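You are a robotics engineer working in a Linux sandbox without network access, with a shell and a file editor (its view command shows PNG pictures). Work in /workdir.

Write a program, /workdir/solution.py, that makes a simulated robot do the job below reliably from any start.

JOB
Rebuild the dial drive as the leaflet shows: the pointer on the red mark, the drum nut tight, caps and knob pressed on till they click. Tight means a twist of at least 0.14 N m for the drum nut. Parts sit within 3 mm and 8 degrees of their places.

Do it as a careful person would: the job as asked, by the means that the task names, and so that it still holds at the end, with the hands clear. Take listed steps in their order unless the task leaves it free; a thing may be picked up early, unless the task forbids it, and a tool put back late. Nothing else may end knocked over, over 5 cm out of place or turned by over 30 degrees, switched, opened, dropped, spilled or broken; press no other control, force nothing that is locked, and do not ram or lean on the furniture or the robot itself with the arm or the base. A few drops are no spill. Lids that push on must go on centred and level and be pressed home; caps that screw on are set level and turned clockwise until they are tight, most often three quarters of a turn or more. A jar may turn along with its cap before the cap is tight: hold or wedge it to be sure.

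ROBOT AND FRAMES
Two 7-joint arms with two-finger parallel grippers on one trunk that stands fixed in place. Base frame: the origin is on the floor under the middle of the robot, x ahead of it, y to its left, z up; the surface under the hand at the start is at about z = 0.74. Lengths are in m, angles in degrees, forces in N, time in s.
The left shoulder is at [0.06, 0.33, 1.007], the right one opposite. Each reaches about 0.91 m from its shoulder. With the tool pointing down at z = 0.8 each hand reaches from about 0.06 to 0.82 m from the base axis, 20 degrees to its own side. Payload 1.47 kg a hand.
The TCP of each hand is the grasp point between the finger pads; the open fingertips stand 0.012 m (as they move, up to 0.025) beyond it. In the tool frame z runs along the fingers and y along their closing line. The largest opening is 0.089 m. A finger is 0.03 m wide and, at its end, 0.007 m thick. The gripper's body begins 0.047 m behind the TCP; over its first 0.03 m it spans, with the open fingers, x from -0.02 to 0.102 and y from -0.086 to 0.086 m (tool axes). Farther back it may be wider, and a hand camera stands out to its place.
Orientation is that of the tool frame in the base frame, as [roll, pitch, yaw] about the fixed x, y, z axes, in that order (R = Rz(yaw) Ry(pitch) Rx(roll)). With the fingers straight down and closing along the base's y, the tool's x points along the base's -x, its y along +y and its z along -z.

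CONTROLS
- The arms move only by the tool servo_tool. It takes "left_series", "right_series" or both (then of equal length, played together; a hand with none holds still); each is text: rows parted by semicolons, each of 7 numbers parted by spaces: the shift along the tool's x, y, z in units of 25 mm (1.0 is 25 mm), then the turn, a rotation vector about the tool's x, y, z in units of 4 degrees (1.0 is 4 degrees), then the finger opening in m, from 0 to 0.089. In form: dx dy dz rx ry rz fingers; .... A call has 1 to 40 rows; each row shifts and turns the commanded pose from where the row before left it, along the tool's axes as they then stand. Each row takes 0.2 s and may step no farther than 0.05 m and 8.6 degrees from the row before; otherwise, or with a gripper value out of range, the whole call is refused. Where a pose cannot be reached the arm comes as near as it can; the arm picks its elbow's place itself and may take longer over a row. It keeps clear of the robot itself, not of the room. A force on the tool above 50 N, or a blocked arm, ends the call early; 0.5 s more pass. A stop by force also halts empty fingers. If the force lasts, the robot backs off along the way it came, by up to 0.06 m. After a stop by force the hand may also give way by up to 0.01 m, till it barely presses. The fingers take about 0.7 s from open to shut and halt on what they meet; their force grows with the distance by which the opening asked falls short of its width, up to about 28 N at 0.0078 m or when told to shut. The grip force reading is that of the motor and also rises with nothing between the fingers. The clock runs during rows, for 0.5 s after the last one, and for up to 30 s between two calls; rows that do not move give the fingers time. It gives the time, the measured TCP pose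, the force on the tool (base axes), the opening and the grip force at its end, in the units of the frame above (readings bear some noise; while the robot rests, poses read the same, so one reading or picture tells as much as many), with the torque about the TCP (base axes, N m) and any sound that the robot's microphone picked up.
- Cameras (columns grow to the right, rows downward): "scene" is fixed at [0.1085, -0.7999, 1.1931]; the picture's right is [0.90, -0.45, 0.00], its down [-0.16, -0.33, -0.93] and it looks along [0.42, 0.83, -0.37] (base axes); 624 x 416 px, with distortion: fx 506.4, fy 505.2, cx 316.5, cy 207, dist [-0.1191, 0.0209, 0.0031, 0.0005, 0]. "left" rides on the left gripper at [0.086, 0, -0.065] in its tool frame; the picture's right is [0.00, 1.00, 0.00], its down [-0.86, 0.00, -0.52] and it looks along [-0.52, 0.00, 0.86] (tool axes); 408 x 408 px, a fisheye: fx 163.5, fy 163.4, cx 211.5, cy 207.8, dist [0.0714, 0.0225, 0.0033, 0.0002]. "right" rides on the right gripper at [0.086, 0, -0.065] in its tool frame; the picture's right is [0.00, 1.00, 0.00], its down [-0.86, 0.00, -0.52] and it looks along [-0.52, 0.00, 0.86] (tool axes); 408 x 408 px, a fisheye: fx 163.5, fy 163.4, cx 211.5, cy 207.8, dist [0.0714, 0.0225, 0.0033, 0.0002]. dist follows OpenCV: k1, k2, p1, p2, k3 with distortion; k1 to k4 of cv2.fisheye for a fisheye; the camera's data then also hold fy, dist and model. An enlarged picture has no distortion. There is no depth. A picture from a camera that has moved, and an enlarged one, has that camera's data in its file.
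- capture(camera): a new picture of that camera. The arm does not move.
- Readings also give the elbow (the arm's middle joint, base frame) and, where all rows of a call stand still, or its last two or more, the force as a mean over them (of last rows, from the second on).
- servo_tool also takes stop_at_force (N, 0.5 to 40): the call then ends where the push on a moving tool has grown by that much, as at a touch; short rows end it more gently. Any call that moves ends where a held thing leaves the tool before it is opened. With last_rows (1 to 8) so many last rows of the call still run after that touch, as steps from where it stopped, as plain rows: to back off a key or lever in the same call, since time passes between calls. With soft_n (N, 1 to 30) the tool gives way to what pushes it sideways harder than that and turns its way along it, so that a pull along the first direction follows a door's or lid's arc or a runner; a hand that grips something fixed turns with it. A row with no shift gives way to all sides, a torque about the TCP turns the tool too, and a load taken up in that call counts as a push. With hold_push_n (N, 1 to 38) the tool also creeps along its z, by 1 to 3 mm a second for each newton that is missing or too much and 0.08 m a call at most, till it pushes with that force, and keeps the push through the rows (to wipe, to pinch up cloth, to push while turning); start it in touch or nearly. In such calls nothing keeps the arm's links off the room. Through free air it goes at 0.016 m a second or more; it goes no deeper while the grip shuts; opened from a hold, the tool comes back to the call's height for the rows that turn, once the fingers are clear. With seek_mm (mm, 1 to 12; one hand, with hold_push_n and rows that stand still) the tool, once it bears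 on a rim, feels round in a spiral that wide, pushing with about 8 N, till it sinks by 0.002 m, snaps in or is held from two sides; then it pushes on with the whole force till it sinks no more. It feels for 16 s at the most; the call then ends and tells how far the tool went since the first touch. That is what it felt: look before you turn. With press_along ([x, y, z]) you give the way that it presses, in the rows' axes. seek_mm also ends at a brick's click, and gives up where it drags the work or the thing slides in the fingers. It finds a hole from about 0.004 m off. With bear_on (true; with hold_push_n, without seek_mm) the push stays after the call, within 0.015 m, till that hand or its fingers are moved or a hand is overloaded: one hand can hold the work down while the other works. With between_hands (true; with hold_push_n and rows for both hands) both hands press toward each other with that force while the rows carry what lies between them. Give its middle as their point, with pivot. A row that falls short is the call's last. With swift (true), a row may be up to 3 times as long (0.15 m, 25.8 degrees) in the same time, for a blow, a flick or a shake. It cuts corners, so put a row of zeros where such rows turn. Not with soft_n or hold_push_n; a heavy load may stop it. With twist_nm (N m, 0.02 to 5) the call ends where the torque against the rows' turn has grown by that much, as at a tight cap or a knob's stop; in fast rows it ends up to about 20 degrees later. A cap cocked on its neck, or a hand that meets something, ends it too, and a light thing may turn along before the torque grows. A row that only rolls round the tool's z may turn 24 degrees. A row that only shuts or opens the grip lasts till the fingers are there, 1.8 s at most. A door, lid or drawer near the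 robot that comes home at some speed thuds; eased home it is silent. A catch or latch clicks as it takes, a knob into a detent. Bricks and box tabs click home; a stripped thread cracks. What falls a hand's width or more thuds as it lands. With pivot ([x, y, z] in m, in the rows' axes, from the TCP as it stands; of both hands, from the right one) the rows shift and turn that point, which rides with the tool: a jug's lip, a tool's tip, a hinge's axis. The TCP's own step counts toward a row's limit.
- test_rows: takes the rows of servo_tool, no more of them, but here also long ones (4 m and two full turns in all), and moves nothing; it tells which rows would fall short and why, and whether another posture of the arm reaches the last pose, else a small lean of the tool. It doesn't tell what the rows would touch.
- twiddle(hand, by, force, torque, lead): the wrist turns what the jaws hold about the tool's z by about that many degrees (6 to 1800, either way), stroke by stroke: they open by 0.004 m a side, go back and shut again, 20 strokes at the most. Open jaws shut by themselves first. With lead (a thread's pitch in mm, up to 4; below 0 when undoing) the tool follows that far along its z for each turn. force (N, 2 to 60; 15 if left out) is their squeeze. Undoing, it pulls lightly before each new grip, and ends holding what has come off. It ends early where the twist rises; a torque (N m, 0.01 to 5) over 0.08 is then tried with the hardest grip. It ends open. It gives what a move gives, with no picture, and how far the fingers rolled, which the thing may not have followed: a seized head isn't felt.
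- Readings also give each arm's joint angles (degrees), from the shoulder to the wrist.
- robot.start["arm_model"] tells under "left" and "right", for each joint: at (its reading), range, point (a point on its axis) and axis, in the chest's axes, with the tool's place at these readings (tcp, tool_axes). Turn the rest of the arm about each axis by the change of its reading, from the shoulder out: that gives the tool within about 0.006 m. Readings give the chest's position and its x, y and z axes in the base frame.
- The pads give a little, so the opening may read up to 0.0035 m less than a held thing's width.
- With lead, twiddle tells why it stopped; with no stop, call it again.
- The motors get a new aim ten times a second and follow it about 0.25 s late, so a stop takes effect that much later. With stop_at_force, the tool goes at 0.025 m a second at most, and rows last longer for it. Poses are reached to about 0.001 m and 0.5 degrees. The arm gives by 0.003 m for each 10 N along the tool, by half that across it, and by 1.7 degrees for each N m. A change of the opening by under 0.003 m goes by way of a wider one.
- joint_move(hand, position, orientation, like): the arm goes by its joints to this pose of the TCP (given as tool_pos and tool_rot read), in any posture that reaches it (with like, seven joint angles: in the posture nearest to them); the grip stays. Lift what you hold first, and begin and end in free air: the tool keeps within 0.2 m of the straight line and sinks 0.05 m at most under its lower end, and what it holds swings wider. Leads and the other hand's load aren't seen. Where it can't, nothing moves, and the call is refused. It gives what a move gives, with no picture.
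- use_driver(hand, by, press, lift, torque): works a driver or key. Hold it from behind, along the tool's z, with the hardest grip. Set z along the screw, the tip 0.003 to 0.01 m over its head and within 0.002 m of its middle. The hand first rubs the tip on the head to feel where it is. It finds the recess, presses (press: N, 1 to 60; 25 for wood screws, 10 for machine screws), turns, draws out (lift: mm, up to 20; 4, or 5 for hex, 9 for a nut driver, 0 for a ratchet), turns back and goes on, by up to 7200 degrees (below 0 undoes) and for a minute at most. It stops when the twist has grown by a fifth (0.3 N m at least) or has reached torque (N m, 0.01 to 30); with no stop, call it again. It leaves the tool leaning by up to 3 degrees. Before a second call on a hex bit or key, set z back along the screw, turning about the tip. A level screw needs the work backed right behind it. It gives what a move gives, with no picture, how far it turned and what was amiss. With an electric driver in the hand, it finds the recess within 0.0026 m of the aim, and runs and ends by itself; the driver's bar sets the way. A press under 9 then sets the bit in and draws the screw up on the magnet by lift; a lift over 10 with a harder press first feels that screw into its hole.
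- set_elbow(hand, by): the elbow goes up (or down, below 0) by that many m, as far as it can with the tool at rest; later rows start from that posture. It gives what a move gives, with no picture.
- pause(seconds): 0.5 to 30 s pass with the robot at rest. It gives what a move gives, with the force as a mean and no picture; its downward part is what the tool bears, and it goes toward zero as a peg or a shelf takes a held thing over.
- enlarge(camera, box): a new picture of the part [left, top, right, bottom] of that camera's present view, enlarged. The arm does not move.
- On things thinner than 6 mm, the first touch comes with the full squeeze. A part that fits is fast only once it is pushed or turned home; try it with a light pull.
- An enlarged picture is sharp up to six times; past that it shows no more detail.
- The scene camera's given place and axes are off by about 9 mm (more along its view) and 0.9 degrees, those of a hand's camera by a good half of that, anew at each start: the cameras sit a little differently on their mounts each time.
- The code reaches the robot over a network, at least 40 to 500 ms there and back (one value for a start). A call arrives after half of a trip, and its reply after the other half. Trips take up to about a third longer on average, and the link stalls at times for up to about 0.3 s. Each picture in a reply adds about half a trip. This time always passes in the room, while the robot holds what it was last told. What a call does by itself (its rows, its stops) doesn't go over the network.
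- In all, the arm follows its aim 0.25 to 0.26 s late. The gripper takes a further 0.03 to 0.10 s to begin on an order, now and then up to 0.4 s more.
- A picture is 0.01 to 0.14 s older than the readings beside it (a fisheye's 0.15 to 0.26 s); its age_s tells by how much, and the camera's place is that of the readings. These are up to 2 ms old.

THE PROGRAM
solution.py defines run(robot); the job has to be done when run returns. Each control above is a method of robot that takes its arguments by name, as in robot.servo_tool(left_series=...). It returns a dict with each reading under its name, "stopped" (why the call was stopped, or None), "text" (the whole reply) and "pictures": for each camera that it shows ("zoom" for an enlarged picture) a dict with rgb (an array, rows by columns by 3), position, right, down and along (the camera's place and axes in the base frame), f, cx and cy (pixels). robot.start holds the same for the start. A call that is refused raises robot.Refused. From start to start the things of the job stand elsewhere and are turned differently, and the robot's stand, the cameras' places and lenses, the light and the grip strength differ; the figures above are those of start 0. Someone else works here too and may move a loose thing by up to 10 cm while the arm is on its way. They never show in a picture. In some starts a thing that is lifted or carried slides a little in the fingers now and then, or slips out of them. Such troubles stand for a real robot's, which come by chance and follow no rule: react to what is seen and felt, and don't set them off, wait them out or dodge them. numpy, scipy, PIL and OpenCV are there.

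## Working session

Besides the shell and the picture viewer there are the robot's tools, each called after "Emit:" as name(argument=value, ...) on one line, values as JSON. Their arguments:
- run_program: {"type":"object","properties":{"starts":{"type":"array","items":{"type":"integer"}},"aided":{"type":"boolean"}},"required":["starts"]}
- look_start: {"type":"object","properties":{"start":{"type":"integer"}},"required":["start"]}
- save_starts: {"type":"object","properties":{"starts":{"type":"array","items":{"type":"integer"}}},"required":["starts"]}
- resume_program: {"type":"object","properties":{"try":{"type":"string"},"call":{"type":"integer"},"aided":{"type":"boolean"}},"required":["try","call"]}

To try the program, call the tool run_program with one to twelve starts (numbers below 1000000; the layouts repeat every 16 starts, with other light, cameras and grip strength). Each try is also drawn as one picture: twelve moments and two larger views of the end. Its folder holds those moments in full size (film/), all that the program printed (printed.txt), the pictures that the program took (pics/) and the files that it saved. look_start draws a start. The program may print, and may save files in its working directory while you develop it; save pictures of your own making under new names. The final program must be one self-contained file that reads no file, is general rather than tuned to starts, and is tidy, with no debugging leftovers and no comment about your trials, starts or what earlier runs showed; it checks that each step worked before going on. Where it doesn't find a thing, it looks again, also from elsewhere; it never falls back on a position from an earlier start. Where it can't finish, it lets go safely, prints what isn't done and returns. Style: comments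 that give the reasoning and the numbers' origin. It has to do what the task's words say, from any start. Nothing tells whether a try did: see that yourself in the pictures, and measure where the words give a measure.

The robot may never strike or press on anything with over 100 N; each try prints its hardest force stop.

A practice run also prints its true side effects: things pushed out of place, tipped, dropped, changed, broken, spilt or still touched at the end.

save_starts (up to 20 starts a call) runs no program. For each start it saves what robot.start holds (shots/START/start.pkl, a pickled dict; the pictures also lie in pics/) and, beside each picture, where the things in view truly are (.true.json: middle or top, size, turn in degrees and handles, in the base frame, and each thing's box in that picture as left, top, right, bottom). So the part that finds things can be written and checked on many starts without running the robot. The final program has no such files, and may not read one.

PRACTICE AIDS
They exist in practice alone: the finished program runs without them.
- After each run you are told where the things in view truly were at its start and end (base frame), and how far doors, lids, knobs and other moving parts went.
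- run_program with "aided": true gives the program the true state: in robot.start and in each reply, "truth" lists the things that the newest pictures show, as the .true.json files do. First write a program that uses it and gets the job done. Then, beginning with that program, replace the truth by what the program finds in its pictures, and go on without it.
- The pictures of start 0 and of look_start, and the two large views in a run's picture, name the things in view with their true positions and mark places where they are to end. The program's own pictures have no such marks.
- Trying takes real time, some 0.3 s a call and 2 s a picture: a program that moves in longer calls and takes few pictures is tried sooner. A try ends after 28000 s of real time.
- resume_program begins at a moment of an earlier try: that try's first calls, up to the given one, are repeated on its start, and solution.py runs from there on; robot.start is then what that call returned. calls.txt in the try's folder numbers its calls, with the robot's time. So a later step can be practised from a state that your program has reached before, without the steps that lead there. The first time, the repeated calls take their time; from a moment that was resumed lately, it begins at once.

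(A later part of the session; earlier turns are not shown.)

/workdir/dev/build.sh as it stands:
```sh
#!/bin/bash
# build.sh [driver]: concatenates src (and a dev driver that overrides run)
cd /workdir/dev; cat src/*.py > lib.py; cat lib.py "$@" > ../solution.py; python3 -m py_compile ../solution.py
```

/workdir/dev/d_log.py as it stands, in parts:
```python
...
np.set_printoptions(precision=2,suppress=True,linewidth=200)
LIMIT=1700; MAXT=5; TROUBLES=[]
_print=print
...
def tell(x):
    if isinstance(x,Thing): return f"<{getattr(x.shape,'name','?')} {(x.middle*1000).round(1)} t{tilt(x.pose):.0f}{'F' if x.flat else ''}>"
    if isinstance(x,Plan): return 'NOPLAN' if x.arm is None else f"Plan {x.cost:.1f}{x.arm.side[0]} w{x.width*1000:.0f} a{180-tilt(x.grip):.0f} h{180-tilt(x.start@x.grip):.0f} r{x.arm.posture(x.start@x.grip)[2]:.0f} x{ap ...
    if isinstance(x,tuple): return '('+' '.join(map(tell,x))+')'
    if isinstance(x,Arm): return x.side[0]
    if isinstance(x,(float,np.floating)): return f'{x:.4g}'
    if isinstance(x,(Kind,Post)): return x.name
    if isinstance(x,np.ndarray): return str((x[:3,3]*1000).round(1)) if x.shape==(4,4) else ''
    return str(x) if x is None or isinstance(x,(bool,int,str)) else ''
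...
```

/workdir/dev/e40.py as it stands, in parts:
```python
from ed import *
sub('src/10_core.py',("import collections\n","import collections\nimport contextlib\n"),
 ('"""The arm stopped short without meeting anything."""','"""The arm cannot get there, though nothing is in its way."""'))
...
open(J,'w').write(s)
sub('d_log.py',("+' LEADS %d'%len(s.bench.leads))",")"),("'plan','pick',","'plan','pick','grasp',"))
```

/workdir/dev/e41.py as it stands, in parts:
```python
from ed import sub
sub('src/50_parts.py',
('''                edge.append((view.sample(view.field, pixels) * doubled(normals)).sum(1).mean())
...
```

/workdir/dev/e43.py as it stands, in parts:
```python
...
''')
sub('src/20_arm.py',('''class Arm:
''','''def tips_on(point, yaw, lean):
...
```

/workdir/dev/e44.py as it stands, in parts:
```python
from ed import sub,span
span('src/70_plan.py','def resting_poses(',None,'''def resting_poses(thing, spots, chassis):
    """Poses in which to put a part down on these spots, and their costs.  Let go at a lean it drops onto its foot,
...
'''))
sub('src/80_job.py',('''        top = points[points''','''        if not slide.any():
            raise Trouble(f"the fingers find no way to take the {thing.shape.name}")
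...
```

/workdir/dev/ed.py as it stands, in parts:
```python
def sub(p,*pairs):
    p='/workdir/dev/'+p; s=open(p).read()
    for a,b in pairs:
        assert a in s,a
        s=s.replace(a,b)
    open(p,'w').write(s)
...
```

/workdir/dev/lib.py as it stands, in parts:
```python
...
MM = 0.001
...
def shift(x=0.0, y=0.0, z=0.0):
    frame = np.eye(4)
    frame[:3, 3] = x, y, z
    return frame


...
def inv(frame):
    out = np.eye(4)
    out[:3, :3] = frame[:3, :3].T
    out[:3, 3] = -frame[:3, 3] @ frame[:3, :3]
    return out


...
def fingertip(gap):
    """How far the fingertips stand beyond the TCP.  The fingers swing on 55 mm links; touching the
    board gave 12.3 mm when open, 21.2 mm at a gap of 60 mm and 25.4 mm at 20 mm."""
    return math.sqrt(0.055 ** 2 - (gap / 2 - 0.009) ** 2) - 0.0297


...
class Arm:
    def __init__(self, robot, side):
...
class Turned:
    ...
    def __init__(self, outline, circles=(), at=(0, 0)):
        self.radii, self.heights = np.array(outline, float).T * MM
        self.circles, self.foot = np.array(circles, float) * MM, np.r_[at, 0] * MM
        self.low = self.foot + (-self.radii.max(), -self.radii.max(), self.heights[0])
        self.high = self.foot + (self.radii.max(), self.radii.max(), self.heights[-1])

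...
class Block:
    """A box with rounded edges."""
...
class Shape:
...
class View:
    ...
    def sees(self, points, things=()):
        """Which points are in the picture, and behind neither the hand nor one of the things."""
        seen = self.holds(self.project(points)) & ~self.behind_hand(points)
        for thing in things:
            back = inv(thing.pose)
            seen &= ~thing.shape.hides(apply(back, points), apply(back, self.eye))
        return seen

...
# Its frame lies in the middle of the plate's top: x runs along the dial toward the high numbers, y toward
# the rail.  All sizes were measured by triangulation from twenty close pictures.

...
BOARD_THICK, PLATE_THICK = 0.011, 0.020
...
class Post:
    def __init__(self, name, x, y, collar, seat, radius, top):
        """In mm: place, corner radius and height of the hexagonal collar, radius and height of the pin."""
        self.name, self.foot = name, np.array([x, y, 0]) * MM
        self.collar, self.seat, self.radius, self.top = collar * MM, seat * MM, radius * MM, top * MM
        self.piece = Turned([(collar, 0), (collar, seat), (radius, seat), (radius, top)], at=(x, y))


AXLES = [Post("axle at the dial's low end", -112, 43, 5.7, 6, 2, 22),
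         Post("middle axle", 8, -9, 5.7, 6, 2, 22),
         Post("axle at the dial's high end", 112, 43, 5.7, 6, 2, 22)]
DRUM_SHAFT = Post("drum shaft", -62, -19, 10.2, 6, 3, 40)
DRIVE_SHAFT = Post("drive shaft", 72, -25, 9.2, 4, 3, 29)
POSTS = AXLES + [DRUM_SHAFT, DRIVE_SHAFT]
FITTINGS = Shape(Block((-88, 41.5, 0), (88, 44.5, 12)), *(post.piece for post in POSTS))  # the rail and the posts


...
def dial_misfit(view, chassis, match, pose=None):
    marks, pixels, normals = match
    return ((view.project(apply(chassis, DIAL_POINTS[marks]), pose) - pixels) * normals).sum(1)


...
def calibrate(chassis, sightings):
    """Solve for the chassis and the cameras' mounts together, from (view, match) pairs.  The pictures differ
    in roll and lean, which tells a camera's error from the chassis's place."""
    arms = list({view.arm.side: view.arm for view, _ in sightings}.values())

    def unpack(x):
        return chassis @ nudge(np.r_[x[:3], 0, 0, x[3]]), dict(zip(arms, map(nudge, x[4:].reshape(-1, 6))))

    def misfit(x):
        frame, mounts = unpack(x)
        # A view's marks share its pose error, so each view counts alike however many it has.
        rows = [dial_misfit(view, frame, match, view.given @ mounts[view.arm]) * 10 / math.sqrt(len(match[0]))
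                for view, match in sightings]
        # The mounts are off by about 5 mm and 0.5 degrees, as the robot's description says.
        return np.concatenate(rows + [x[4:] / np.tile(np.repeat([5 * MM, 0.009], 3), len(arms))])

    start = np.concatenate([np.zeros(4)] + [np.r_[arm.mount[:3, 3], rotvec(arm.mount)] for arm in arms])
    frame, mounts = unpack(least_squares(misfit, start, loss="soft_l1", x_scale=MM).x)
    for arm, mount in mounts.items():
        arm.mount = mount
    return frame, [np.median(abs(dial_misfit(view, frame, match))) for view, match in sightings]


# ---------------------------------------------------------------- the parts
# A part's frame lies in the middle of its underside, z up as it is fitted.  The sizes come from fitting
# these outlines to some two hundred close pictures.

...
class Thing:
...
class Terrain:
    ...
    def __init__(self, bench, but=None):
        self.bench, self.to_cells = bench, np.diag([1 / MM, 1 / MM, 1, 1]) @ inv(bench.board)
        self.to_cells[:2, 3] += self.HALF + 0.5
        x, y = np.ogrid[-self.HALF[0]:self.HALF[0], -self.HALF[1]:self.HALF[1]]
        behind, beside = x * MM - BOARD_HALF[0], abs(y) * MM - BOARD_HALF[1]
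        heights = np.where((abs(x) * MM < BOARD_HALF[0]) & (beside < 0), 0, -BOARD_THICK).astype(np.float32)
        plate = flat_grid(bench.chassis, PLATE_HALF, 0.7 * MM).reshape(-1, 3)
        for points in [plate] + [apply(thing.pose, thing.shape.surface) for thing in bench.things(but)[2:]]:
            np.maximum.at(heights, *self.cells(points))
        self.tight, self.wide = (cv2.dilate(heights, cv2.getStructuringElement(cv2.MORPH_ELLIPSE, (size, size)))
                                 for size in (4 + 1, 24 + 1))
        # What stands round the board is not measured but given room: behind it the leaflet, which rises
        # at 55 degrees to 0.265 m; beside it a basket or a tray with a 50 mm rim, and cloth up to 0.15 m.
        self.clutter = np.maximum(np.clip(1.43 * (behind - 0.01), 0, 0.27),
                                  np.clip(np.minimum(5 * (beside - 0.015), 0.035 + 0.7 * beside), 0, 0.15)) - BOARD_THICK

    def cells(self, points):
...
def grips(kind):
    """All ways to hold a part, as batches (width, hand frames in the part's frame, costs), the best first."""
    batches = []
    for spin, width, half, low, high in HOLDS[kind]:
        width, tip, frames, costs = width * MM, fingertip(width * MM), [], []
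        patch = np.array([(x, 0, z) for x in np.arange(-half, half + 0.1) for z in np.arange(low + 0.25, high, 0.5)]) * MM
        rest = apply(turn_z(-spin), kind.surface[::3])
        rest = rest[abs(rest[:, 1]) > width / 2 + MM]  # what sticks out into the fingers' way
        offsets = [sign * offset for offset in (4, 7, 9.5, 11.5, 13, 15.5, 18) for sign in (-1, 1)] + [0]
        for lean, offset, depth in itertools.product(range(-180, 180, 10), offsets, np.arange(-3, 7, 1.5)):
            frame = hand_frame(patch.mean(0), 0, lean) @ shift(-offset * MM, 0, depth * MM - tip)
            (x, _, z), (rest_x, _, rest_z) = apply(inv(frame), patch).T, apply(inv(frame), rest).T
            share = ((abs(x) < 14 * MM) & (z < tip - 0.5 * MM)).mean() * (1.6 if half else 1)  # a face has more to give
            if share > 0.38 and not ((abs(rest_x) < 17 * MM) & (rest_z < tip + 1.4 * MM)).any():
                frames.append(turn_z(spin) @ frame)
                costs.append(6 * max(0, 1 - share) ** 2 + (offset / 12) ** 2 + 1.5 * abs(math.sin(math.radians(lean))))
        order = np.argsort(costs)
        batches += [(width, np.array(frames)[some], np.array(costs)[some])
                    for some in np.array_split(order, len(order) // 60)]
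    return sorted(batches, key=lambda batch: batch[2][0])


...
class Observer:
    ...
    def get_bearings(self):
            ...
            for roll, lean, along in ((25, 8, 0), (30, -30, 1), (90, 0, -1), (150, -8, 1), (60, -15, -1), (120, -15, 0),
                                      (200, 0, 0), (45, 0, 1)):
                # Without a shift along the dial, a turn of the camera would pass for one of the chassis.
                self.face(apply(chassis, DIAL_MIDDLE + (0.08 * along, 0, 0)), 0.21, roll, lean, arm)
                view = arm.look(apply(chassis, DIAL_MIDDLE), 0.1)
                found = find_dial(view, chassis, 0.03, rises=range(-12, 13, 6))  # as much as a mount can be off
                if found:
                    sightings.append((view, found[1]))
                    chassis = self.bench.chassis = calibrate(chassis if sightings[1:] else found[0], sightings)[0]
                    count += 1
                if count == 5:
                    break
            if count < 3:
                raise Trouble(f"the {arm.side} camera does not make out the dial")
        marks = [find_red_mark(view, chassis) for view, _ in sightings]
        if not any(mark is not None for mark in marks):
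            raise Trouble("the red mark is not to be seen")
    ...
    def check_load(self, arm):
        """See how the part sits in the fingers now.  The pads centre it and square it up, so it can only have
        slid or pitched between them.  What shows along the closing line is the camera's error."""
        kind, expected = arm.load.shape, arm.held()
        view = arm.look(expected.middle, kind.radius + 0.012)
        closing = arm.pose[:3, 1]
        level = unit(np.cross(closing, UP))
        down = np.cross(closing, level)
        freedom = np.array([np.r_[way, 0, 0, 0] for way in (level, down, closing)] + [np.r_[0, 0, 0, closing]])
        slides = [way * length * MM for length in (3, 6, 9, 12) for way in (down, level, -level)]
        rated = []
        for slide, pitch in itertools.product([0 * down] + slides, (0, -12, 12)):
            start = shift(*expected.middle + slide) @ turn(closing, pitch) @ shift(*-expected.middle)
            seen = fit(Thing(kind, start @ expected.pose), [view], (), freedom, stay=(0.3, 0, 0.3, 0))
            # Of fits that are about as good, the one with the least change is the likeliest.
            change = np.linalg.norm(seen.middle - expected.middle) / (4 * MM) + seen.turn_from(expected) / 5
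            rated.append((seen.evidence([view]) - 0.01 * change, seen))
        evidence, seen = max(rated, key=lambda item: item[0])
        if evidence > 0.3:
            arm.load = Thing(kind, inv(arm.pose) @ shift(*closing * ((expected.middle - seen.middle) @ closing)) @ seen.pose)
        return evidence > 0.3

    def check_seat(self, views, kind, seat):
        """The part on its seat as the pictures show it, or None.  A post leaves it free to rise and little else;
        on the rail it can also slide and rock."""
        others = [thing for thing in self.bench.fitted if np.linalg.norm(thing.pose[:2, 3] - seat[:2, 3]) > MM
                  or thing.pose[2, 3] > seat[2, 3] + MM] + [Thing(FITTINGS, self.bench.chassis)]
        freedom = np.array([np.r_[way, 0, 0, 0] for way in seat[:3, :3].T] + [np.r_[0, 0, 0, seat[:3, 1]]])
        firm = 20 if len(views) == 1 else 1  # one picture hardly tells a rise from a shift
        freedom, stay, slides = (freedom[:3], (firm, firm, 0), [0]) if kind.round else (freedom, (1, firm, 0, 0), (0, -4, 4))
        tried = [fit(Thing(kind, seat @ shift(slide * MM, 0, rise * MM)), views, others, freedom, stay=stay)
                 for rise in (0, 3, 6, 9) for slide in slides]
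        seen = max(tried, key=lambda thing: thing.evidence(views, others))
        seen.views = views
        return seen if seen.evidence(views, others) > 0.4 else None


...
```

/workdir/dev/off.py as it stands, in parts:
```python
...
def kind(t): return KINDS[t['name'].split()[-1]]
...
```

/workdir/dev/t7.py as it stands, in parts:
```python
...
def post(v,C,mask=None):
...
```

```bash
cd /workdir/dev; python3 - <<'E'
from ed import *
s=open('src/10_core.py').read()
if not s.startswith('"""'):
    open('src/10_core.py','w').write('''"""Rebuilds the dial drive with one hand at a time.

The hand cameras find the chassis, and are calibrated on its dial.  Parts are found by fitting their outlines to
enlarged pictures, in whatever pose they lie.  Each one is gripped where the hand has room both there and at its seat,
looked at in the fingers, lowered by feel, pressed or screwed home, and looked at again.  If a check fails, the
program takes stock anew and goes on from what it sees.

Lengths are in m unless a comment says mm, angles in degrees, forces in N.
"""
'''+s)
sub('src/20_arm.py',
("""The fingers swing on 55 mm links; touching the
    board gave 12.3 mm when open, 21.2 mm at a gap of 60 mm and 25.4 mm at 20 mm.""",
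"""The fingers swing on 55 mm links; measured against
    the board it is 12.3 mm when open, 21.2 mm at a gap of 60 mm and 25.4 mm at 20 mm."""))
sub('src/40_chassis.py',
("All sizes were measured by triangulation from twenty close pictures.","All sizes are measured, by triangulation in close pictures."),
("""    def __init__(self, name, x, y, collar, seat, radius, top):""","""    def __init__(self, x, y, collar, seat, radius, top):"""),
("""        self.name, self.foot = name, np.array([x, y, 0]) * MM
        self.collar, self.seat, self.radius, self.top = collar * MM, seat * MM, radius * MM, top * MM
""","""        self.foot, self.top = np.array([x, y, 0]) * MM, top * MM
"""),
("""AXLES = [Post("axle at the dial's low end", -112, 43, 5.7, 6, 2, 22),
         Post("middle axle", 8, -9, 5.7, 6, 2, 22),
         Post("axle at the dial's high end", 112, 43, 5.7, 6, 2, 22)]
DRUM_SHAFT = Post("drum shaft", -62, -19, 10.2, 6, 3, 40)
DRIVE_SHAFT = Post("drive shaft", 72, -25, 9.2, 4, 3, 29)
POSTS = AXLES + [DRUM_SHAFT, DRIVE_SHAFT]
FITTINGS = Shape(Block((-88, 41.5, 0), (88, 44.5, 12)), *(post.piece for post in POSTS))  # the rail and the posts
""","""AXLES = [Post(x, y, 5.7, 6, 2, 22) for x, y in ((-112, 43), (8, -9), (112, 43))]
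DRUM_SHAFT = Post(-62, -19, 10.2, 6, 3, 40)
DRIVE_SHAFT = Post(72, -25, 9.2, 4, 3, 29)
RAIL = Block((-88, 41.5, 0), (88, 44.5, 12))
FITTINGS = Shape(RAIL, *(post.piece for post in AXLES + [DRUM_SHAFT, DRIVE_SHAFT]))
"""),
("    return frame, [np.median(abs(dial_misfit(view, frame, match))) for view, match in sightings]\n","    return frame\n"))
sub('src/50_parts.py',
("""The sizes come from fitting
# these outlines to some two hundred close pictures.""","""The sizes are measured, by
# fitting these outlines to close pictures."""))
sub('src/70_plan.py',
("""        self.clutter = np.maximum(np.clip(1.43 * (behind - 0.01), 0, 0.27),
                                  np.clip(np.minimum(5 * (beside - 0.015), 0.035 + 0.7 * beside), 0, 0.15)) - BOARD_THICK
""","""        leaflet = np.clip(1.43 * (behind - 0.01), 0, 0.27)
        basket = np.clip(np.minimum(5 * (beside - 0.015), 0.035 + 0.7 * beside), 0, 0.15)
        self.clutter = np.maximum(leaflet, basket) - BOARD_THICK
"""),
("""        patch = np.array([(x, 0, z) for x in np.arange(-half, half + 0.1) for z in np.arange(low + 0.25, high, 0.5)]) * MM
""","""        patch = MM * np.array([(x, 0, z) for x in range(-half, half + 1) for z in np.arange(low + 0.25, high, 0.5)])
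"""))
sub('src/80_job.py',
("calibrate(chassis if sightings[1:] else found[0], sightings)[0]","calibrate(chassis if sightings[1:] else found[0], sightings)"),
("""            arm.load = Thing(kind, inv(arm.pose) @ shift(*closing * ((expected.middle - seen.middle) @ closing)) @ seen.pose)
""","""            centred = shift(*closing * ((expected.middle - seen.middle) @ closing)) @ seen.pose
            arm.load = Thing(kind, inv(arm.pose) @ centred)
"""),
("""        freedom, stay, slides = (freedom[:3], (firm, firm, 0), [0]) if kind.round else (freedom, (1, firm, 0, 0), (0, -4, 4))
""","""        stay, slides = ((firm, firm, 0), [0]) if kind.round else ((1, firm, 0, 0), (0, -4, 4))
"""),
("views, others, freedom, stay=stay)\n                 for rise","views, others, freedom[:len(stay)], stay=stay)\n                 for rise"))
sub('d_log.py',("    if isinstance(x,(Kind,Post)): return x.name\n","    if isinstance(x,Kind): return x.name\n    if isinstance(x,Post): return str((x.foot[:2]*1000).round().astype(int))\n"))
E
awk 'length>120{print FILENAME": "FNR": "$0}' src/*.py; grep -n "post\.\|Post\|POSTS" src/*.py; cat src/*.py > lib.py; python3 -c "import lib"
```

```text
src/40_chassis.py:14:class Post:
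src/40_chassis.py:21:AXLES = [Post(x, y, 5.7, 6, 2, 22) for x, y in ((-112, 43), (8, -9), (112, 43))]
src/40_chassis.py:22:DRUM_SHAFT = Post(-62, -19, 10.2, 6, 3, 40)
src/40_chassis.py:23:DRIVE_SHAFT = Post(72, -25, 9.2, 4, 3, 29)
src/40_chassis.py:25:FITTINGS = Shape(RAIL, *(post.piece for post in AXLES + [DRUM_SHAFT, DRIVE_SHAFT]))
src/80_job.py:235:    axles = sorted(AXLES, key=lambda post: apply(chassis, post.foot)[1])
src/80_job.py:246:        foot = post.foot if post else np.array([self.red_mark, RAIL_Y, 0])
src/80_job.py:413:        entry = (post.top if post else RAIL_HEIGHT) - height * MM  # how far it slides on
```

```bash
cd /workdir/dev; sed -i 's/^LIMIT=1700; MAXT=5;/LIMIT=3000; MAXT=12;/' d_log.py; ./build.sh d_log.py
```

```text
(no output)
```

Emit:
run_program(starts=[106,107,108,109,110,111])

```text
start 106: the program ran to its end; ended at 1473 s after 626 calls; force stops 0; side effects: none; picture: runs/029_start106/film.png
truly, at the start (base frame, m): dial drive chassis middle [0.621, -0.065, 0.781], turned -90.0 degrees; nylon pulley middle [0.759, 0.001, 0.751], turned 91.0 degrees; nylon pulley middle [0.707, 0.112, 0.755], turned -165.0 degrees; nylon pulley middle [0.72, 0.154, 0.755], turned 24.0 degrees; cord drum middle [0.46, -0.29, 0.761], turned 176.0 degrees; zinc flywheel middle [0.445, -0.21, 0.758], turned 117.0 degrees; orange pointer middle [0.435, -0.071, 0.759], turned 58.0 degrees; red axle cap middle [0.412, 0.057, 0.746], turned -55.0 degrees; red axle cap middle [0.399, 0.115, 0.746], turned 23.0 degrees; red axle cap middle [0.434, 0.202, 0.757], turned -44.0 degrees; drum nut middle [0.73, -0.246, 0.757], turned -40.0 degrees; black drive knob middle [0.399, -0.019, 0.75], turned -106.0 degrees; green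 job board middle [0.585, -0.065, 0.745], turned -90.0 degrees; blue t-shirt middle [0.622, 0.388, 0.788]; wash basket middle [0.6, 0.38, 0.765], turned -180.0 degrees; folded blue t-shirt middle [0.584, -0.514, 0.769], turned -89.0 degrees
truly, at the end (base frame, m): dial drive chassis middle [0.621, -0.064, 0.781], turned -90.0 degrees; nylon pulley middle [0.664, 0.048, 0.781], turned -62.0 degrees; nylon pulley middle [0.664, -0.176, 0.781], turned 105.0 degrees; nylon pulley middle [0.612, -0.072, 0.781], turned -3.0 degrees; cord drum middle [0.601, -0.001, 0.787], turned -162.0 degrees; zinc flywheel middle [0.596, -0.135, 0.782], turned 125.0 degrees; orange pointer middle [0.654, -0.007, 0.782], turned -90.0 degrees; red axle cap middle [0.664, -0.176, 0.792], turned -89.0 degrees; red axle cap middle [0.612, -0.072, 0.792], turned -4.0 degrees; red axle cap middle [0.664, 0.048, 0.792], turned -81.0 degrees; drum nut middle [0.602, -0.002, 0.803], turned -36.0 degrees; black drive knob middle [0.596, -0.136, 0.799], turned -136.0 degrees; folded blue t-shirt middle [0.584, -0.514, 0.769], turned -89.0 degrees; screening can middle [0.57, -0.74, 0.796], turned -90.0 degrees; folded blue t-shirt middle [0.601, -0.509, 0.749], turned -91.0 degrees

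start 107: the program ran to its end; ended at 1014 s after 518 calls; force stops 0; side effects: none; picture: runs/029_start107/film.png
truly, at the start (base frame, m): dial drive chassis middle [0.671, 0.035, 0.781], turned -90.0 degrees; nylon pulley middle [0.601, 0.248, 0.755], turned -101.0 degrees; nylon pulley middle [0.78, 0.203, 0.755], turned -163.0 degrees; nylon pulley middle [0.525, 0.269, 0.755], turned 110.0 degrees; cord drum middle [0.72, -0.171, 0.761], turned -54.0 degrees; zinc flywheel middle [0.473, -0.169, 0.758], turned -85.0 degrees; orange pointer middle [0.61, -0.168, 0.759], turned 112.0 degrees; red axle cap middle [0.707, 0.198, 0.757], turned 0.0 degrees; red axle cap middle [0.499, 0.056, 0.757], turned -164.0 degrees; red axle cap middle [0.751, 0.239, 0.757], turned 172.0 degrees; drum nut middle [0.504, 0.184, 0.757], turned 70.0 degrees; black drive knob middle [0.544, -0.07, 0.761], turned -172.0 degrees; green job board middle [0.635, 0.035, 0.745], turned -90.0 degrees; blue t-shirt middle [0.672, 0.488, 0.788]; wash basket middle [0.65, 0.48, 0.765], turned -180.0 degrees; folded blue t-shirt middle [0.634, -0.414, 0.769], turned -89.0 degrees
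truly, at the end (base frame, m): dial drive chassis middle [0.671, 0.035, 0.781], turned -90.0 degrees; nylon pulley middle [0.662, 0.028, 0.781], turned -118.0 degrees; nylon pulley middle [0.714, -0.077, 0.781], turned 168.0 degrees; nylon pulley middle [0.714, 0.147, 0.781], turned 122.0 degrees; cord drum middle [0.652, 0.098, 0.787], turned -12.0 degrees; zinc flywheel middle [0.646, -0.037, 0.782], turned -77.0 degrees; orange pointer middle [0.704, 0.092, 0.782], turned -90.0 degrees; red axle cap middle [0.662, 0.027, 0.792], turned -52.0 degrees; red axle cap middle [0.714, -0.076, 0.792], turned -160.0 degrees; red axle cap middle [0.714, 0.148, 0.792], turned -178.0 degrees; drum nut middle [0.652, 0.097, 0.803], turned 50.0 degrees; black drive knob middle [0.646, -0.037, 0.799], turned -165.0 degrees; screening can middle [0.62, -0.64, 0.796], turned -90.0 degrees

start 108: the program ran to its end; ended at 969 s after 586 calls; force stops 0; side effects: none; picture: runs/029_start108/film.png
truly, at the start (base frame, m): dial drive chassis middle [0.68, -0.018, 0.781], turned 76.0 degrees; nylon pulley middle [0.47, 0.218, 0.755], turned -15.0 degrees; nylon pulley middle [0.609, 0.193, 0.755], turned -136.0 degrees; nylon pulley middle [0.448, 0.161, 0.755], turned 125.0 degrees; cord drum middle [0.643, -0.219, 0.761], turned 75.0 degrees; zinc flywheel middle [0.399, -0.052, 0.753], turned -134.0 degrees; orange pointer middle [0.475, -0.097, 0.759], turned 61.0 degrees; red axle cap middle [0.528, -0.145, 0.757], turned -56.0 degrees; red axle cap middle [0.529, 0.019, 0.757], turned -41.0 degrees; red axle cap middle [0.547, -0.024, 0.757], turned -68.0 degrees; drum nut middle [0.432, 0.082, 0.757], turned -20.0 degrees; black drive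 knob middle [0.544, -0.228, 0.761], turned 72.0 degrees; green job board middle [0.585, -0.015, 0.745], turned -90.0 degrees; blue t-shirt middle [0.622, 0.438, 0.788]; folded blue t-shirt middle [0.584, -0.464, 0.769], turned -89.0 degrees; wash basket middle [0.6, 0.43, 0.765], turned -180.0 degrees
truly, at the end (base frame, m): dial drive chassis middle [0.68, -0.019, 0.781], turned 76.0 degrees; nylon pulley middle [0.665, 0.1, 0.781], turned -11.0 degrees; nylon pulley middle [0.691, -0.013, 0.781], turned -172.0 degrees; nylon pulley middle [0.611, -0.117, 0.781], turned 54.0 degrees; cord drum middle [0.683, -0.083, 0.787], turned 94.0 degrees; zinc flywheel middle [0.722, 0.045, 0.782], turned -14.0 degrees; orange pointer middle [0.634, -0.065, 0.782], turned 76.0 degrees; red axle cap middle [0.611, -0.117, 0.792], turned -48.0 degrees; red axle cap middle [0.665, 0.1, 0.792], turned -41.0 degrees; red axle cap middle [0.69, -0.013, 0.792], turned -58.0 degrees; drum nut middle [0.683, -0.083, 0.803], turned -62.0 degrees; black drive knob middle [0.722, 0.045, 0.799], turned 109.0 degrees; screening can middle [0.57, -0.69, 0.796], turned -90.0 degrees; folded blue t-shirt middle [0.584, -0.464, 0.769], turned -89.0 degrees; screening can middle [0.57, -0.76, 0.796], turned -90.0 degrees

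start 109: the program ran to its end; ended at 1407 s after 753 calls; force stops 0; side effects: none; picture: runs/029_start109/film.png
truly, at the start (base frame, m): dial drive chassis middle [0.571, -0.065, 0.781], turned -90.0 degrees; nylon pulley middle [0.411, 0.047, 0.755], turned -177.0 degrees; nylon pulley middle [0.453, 0.17, 0.755], turned 105.0 degrees; nylon pulley middle [0.63, 0.119, 0.755], turned 59.0 degrees; cord drum middle [0.682, -0.225, 0.761], turned -107.0 degrees; zinc flywheel middle [0.675, 0.01, 0.758], turned 105.0 degrees; orange pointer middle [0.344, -0.244, 0.757], turned 90.0 degrees; red axle cap middle [0.397, -0.156, 0.757], turned 153.0 degrees; red axle cap middle [0.672, 0.078, 0.757], turned -169.0 degrees; red axle cap middle [0.579, 0.11, 0.757], turned 124.0 degrees; drum nut middle [0.545, -0.231, 0.757], turned -87.0 degrees; black drive knob middle [0.671, -0.137, 0.761], turned 156.0 degrees; green job board middle [0.535, -0.065, 0.745], turned -90.0 degrees; blue t-shirt middle [0.572, 0.388, 0.788]; wash basket middle [0.55, 0.38, 0.765], turned -180.0 degrees; folded blue t-shirt middle [0.534, -0.514, 0.769], turned -89.0 degrees
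truly, at the end (base frame, m): dial drive chassis middle [0.571, -0.065, 0.781], turned -90.0 degrees; nylon pulley middle [0.614, -0.177, 0.781], turned 127.0 degrees; nylon pulley middle [0.613, 0.047, 0.781], turned 132.0 degrees; nylon pulley middle [0.562, -0.073, 0.781], turned 36.0 degrees; cord drum middle [0.552, -0.003, 0.787], turned -88.0 degrees; zinc flywheel middle [0.546, -0.137, 0.782], turned 94.0 degrees; orange pointer middle [0.604, -0.008, 0.782], turned -90.0 degrees; red axle cap middle [0.614, -0.177, 0.792], turned 143.0 degrees; red axle cap middle [0.562, -0.073, 0.792], turned 169.0 degrees; red axle cap middle [0.614, 0.047, 0.792], turned 122.0 degrees; drum nut middle [0.552, -0.003, 0.803], turned -56.0 degrees; black drive knob middle [0.546, -0.137, 0.799], turned 153.0 degrees; folded blue t-shirt middle [0.534, -0.514, 0.769], turned -89.0 degrees; screening can middle [0.52, -0.74, 0.796], turned -90.0 degrees; folded blue t-shirt middle [0.551, -0.509, 0.749], turned -91.0 degrees; screening can middle [0.52, -0.81, 0.796], turned -90.0 degrees
pointer: the left arm did not get to [ 0.33 -0.24  0.81]; looking again
pointer: it found no way there; nothing moved; looking again
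pointer: it found no way there; nothing moved; looking again
flywheel: the right arm was halted (stopped in row 7 (right hand): the held thing left the tool; the commanded pose is now the measured one); looking again

start 110: the program ran to its end; ended at 951 s after 525 calls; force stops 0; side effects: none; picture: runs/029_start110/film.png
truly, at the start (base frame, m): dial drive chassis middle [0.657, -0.046, 0.781], turned 88.0 degrees; nylon pulley middle [0.516, 0.138, 0.755], turned -176.0 degrees; nylon pulley middle [0.481, 0.027, 0.755], turned 63.0 degrees; nylon pulley middle [0.751, 0.194, 0.755], turned -164.0 degrees; cord drum middle [0.79, 0.102, 0.761], turned -5.0 degrees; zinc flywheel middle [0.62, -0.215, 0.758], turned -90.0 degrees; orange pointer middle [0.445, -0.173, 0.748], turned -79.0 degrees; red axle cap middle [0.635, 0.136, 0.757], turned 77.0 degrees; red axle cap middle [0.667, 0.111, 0.757], turned -35.0 degrees; red axle cap middle [0.53, -0.244, 0.757], turned 41.0 degrees; drum nut middle [0.776, -0.124, 0.757], turned 168.0 degrees; black drive knob middle [0.497, -0.165, 0.761], turned -178.0 degrees; green job board middle [0.635, -0.015, 0.745], turned -90.0 degrees; folded blue t-shirt middle [0.634, -0.464, 0.769], turned -89.0 degrees; folded blue t-shirt middle [0.651, -0.459, 0.749], turned -91.0 degrees
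truly, at the end (base frame, m): dial drive chassis middle [0.656, -0.047, 0.781], turned 87.0 degrees; nylon pulley middle [0.665, -0.04, 0.781], turned 170.0 degrees; nylon pulley middle [0.608, -0.157, 0.781], turned 11.0 degrees; nylon pulley middle [0.618, 0.067, 0.781], turned -146.0 degrees; cord drum middle [0.672, -0.11, 0.787], turned -26.0 degrees; zinc flywheel middle [0.684, 0.023, 0.782], turned -9.0 degrees; orange pointer middle [0.62, -0.1, 0.782], turned 87.0 degrees; red axle cap middle [0.618, 0.067, 0.792], turned 73.0 degrees; red axle cap middle [0.665, -0.04, 0.792], turned -124.0 degrees; red axle cap middle [0.608, -0.157, 0.792], turned 49.0 degrees; drum nut middle [0.672, -0.11, 0.803], turned -142.0 degrees; black drive knob middle [0.684, 0.023, 0.799], turned -170.0 degrees; screening can middle [0.62, -0.69, 0.796], turned -90.0 degrees

start 111: the program ran to its end; ended at 1146 s after 603 calls; force stops 0; side effects: none; picture: runs/029_start111/film.png
truly, at the start (base frame, m): dial drive chassis middle [0.485, 0.023, 0.781], turned -89.0 degrees; nylon pulley middle [0.373, 0.026, 0.755], turned 116.0 degrees; nylon pulley middle [0.679, 0.03, 0.755], turned 166.0 degrees; nylon pulley middle [0.695, -0.049, 0.755], turned -44.0 degrees; cord drum middle [0.694, -0.213, 0.761], turned 48.0 degrees; zinc flywheel middle [0.348, -0.049, 0.753], turned -65.0 degrees; orange pointer middle [0.415, 0.22, 0.759], turned 54.0 degrees; red axle cap middle [0.622, 0.178, 0.757], turned -49.0 degrees; red axle cap middle [0.591, 0.234, 0.757], turned 77.0 degrees; red axle cap middle [0.462, 0.215, 0.757], turned 98.0 degrees; drum nut middle [0.397, 0.273, 0.75], turned -12.0 degrees; black drive knob middle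 [0.467, -0.156, 0.761], turned -19.0 degrees; blue t-shirt middle [0.572, 0.438, 0.788]; wash basket middle [0.55, 0.43, 0.765], turned -180.0 degrees; green job board middle [0.535, -0.015, 0.745], turned -90.0 degrees; yellow duster middle [0.834, 0.394, 0.758]
truly, at the end (base frame, m): dial drive chassis middle [0.484, 0.023, 0.781], turned -88.0 degrees; nylon pulley middle [0.475, 0.014, 0.781], turned 107.0 degrees; nylon pulley middle [0.524, 0.135, 0.781], turned -155.0 degrees; nylon pulley middle [0.53, -0.088, 0.781], turned -72.0 degrees; cord drum middle [0.463, 0.084, 0.787], turned 54.0 degrees; zinc flywheel middle [0.461, -0.05, 0.782], turned -56.0 degrees; orange pointer middle [0.516, 0.079, 0.782], turned -89.0 degrees; red axle cap middle [0.524, 0.136, 0.792], turned 71.0 degrees; red axle cap middle [0.476, 0.014, 0.792], turned 77.0 degrees; drum nut middle [0.464, 0.084, 0.803], turned -107.0 degrees; black drive knob middle [0.461, -0.05, 0.799], turned -12.0 degrees; screening can middle [0.52, -0.69, 0.796], turned -90.0 degrees; folded blue t-shirt middle [0.534, -0.464, 0.769], turned -89.0 degrees; screening can middle [0.52, -0.76, 0.796], turned -90.0 degrees; folded blue t-shirt middle [0.551, -0.459, 0.749], turned -91.0 degrees; red valve middle [0.584, -0.69, 0.798], turned -70.0 degrees
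nut: a finger met something beside the nut; looking again
```

```bash
cd /workdir/dev; ls ../runs/029_start109; cat ctx.sh; grep -n "PRINT\|TRAVEL\|RAISED" ../runs/029_start109/log.txt | cut -c1-420; grep -n " do \|survey\|END" ../runs/029_start106/log.txt | cut -c1-140
```

```text
calls.txt
data.pkl
film
film.png
log.txt
pics
printed.txt
solution.py
#!/bin/bash
# ctx.sh run start before after [max]
f=$(ls /workdir/runs/$1_start$2/log.txt); grep -B$3 -A$4 -m${5:-9} PRINT $f | sed 's/  */ /g; s/axle at the dial.s //; s/stop_at_force/sf/' | cut -c1-${W:-170}
116: 473.1 TRAVEL [613.7  47.  821.8] [ 325.4 -243.8  814.7] h0.852 got [ 367.4 -201.9  852.3] ang 27.3 post [[0.548, 47.951, 66.77], [0.515, 301.066, 66.362]] [42.3, 39.0, -18.9, 88.6, 13.3, 54.0, -140.4] [110.5, 41.9, -44.4, 104.5, -38.2, 40.4, 82.1]
117: 475.5 TRAVEL [ 367.4 -201.9  852.3] [ 325.4 -243.8  814.7] h0.820 got [ 367.4 -201.9  852.3] ang 27.3 post [[0.494, 264.647, 63.199], [0.515, 301.066, 66.362]] [110.5, 41.9, -44.4, 104.5, -38.2, 40.4, 82.1] [110.5, 41.9, -44.4, 104.5, -38.2, 40.4, 82.1]
118: 489.8 TRAVEL [ 420.  200. 1040.] [ 325.4 -243.8  814.7] h0.825 got [ 342.2 -167.1  861.5] ang 32.4 post [[0.415, 50.0, 88.184], [0.515, 301.066, 66.362]] [22.7, -18.9, -2.3, 123.9, -0.9, 74.8, -129.2] [46.2, 29.5, 34.4, 111.0, -78.2, 68.5, 96.3]
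119: 489.8   pick RAISED OutOfReach('the left arm did not get to [ 0.33 -0.24  0.81]')
120: 489.8 PRINT pointer: the left arm did not get to [ 0.33 -0.24  0.81]; looking again
154: 710.1 TRAVEL [434.9  18.6 813.4] [613.7  -8.1 827.7] h0.856 got [525.6   7.  855.1] ang 28.7 post [[0.415, 69.941, 53.137], [0.577, 121.456, 72.031]] [65.3, 49.7, -44.6, 84.2, -142.8, -61.8, 43.4] [42.5, 74.8, -54.3, 25.0, -128.4, -90.1, 83.7]
155: 712.2 TRAVEL [525.6   7.  855.1] [613.7  -8.1 827.7] h0.856 got [527.1   6.9 855.1] ang 28.2 post [[0.5, 95.959, 65.612], [0.577, 121.456, 72.031]] [42.5, 74.8, -54.3, 25.0, -128.4, -90.1, 83.7] [42.6, 75.0, -55.7, 25.0, -127.0, -90.1, 83.9]
156: 715.6   insert RAISED Refused('it found no way there; nothing moved')
157: 715.6 PRINT pointer: it found no way there; nothing moved; looking again
158: 719.5 TRAVEL [446.4  62.7 964.4] [435.9  16.6 795.7] h0.816 got [435.8  17.4 786.2] ang 0.4 post [[0.443, 96.416, 75.625], [0.415, 129.86, 50.695]] [72.1, 45.1, -67.2, 83.1, -138.0, -78.6, 65.1] [73.8, 61.0, -62.1, 87.6, -122.8, -66.9, 90.4]
159: 722.8 TRAVEL [435.8  17.4 786.2] [435.9  16.6 795.7] h0.816 got [434.5  17.  786.5] ang 0.2 post [[0.412, 129.903, 48.722], [0.415, 129.86, 50.695]] [73.8, 61.0, -62.1, 87.6, -122.8, -66.9, 90.4] [74.0, 60.9, -62.0, 87.7, -123.0, -66.8, 90.5]
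160: 726.1     set_down RAISED Refused('it found no way there; nothing moved')
161: 726.1   free_hands RAISED Refused('it found no way there; nothing moved')
162: 726.1 PRINT pointer: it found no way there; nothing moved; looking again
168: 744.4 TRAVEL [435.9  16.4 835.4] [571.4 -61.9 885.9] h0.848 got [502.9 -21.2 865.9] ang 48.2 post [[0.421, 129.9, 56.769], [0.582, 30.999, 78.715]] [74.3, 57.9, -64.7, 84.4, -126.5, -72.0, 93.2] [46.5, 74.2, -56.9, 25.3, -126.2, -91.4, 67.3]
169: 746.5 TRAVEL [502.9 -21.2 865.9] [571.4 -61.9 885.9] h0.835 got [502.9 -21.2 866. ] ang 48.2 post [[0.501, 80.047, 66.99], [0.582, 30.999, 78.715]] [46.5, 74.2, -56.9, 25.3, -126.2, -91.4, 67.3] [46.5, 74.2, -56.9, 25.3, -126.2, -91.4, 67.3]
204: 928.1 TRAVEL [675.1  10.  808.7] [ 545.7 -136.5  839.8] h0.840 got [611.3 -66.8 842.9] ang 10.5 post [[0.591, 31.793, 62.552], [0.422, 49.743, 48.756]] [21.0, 50.9, 14.1, 71.4, -20.5, 51.3, -140.0] [17.2, 29.5, 11.5, 101.2, -18.1, 42.4, -131.0]
205: 928.1   insert RAISED Trouble('the right arm was halted (stopped in row 7 (right hand): the held thing left the tool; the commanded pose is now the measured one)')
206: 928.1 PRINT flywheel: the right arm was halted (stopped in row 7 (right hand): the held thing left the tool; the commanded pose is now the measured one); looking again
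94: 403.1 survey -> None board [583.8 -64.4 750.8] <knob [398.5 -19.  749.8] t0F> <drum [ 460.2 -289.9  760.8] t0F> <flywheel [ 445.1 -209.7
120: 518.1 do (pulley [112  43] 6) -> None [array([  46,   48,  -44,   85,   36,   62, -126])]
135: 574.8 do (pulley [ 8 -9] 6) -> None [array([  50,   54,  -24,   64,   21,   66, -144])]
146: 679.5   survey -> None board [583.9 -64.3 750.8] <drum [ 460.5 -290.2  760.8] t0F> <knob [398.7 -18.9 749.8] t0F> <nut [ 730.2 -245.6  
174: 799.5 do (pulley [-112   43] 6) -> None [array([ 174,  -62, -124,   68,  -51,   74,  -72])]
190: 855.7 do (cap [112  43] 15) -> None [array([  32,   37,  -21,   90,   14,   55, -143])]
206: 895.4 do (cap [ 8 -9] 15) -> None [array([  40,   33,  -16,   96,    9,   50, -140])]
222: 940.8 do (cap [-112   43] 15) -> None [array([ 172,  -65, -117,   68,  -57,   77, -110])]
239:1019.2 do (pointer None 2.5) -> None [array([168, -82, -94,  67, -74,  80, -37])]
254:1071.6 do (flywheel [ 72 -25] 4) -> None [array([  34,   29,  -16,  103,   10,   49, -137])]
268:1118.2 do (drum [-62 -19] 6) -> None [array([  38,   40,  -10,   83,    8,   58, -134])]
283:1162.8 do (knob [ 72 -25] 18) -> None [array([  33,   26,  -14,  103,    8,   51, -135])]
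321:1448.3 do (nut [-62 -19] 26) -> None [array([ 168,  -71, -100,   77,  -69,   86, -112])]
329:1459.3 do (pointer None 2.5) -> None [array([ 171,  -78,  -91,   67,  -81,   90, -120])]
332:1472.7 END cpu 338 rss 334
```

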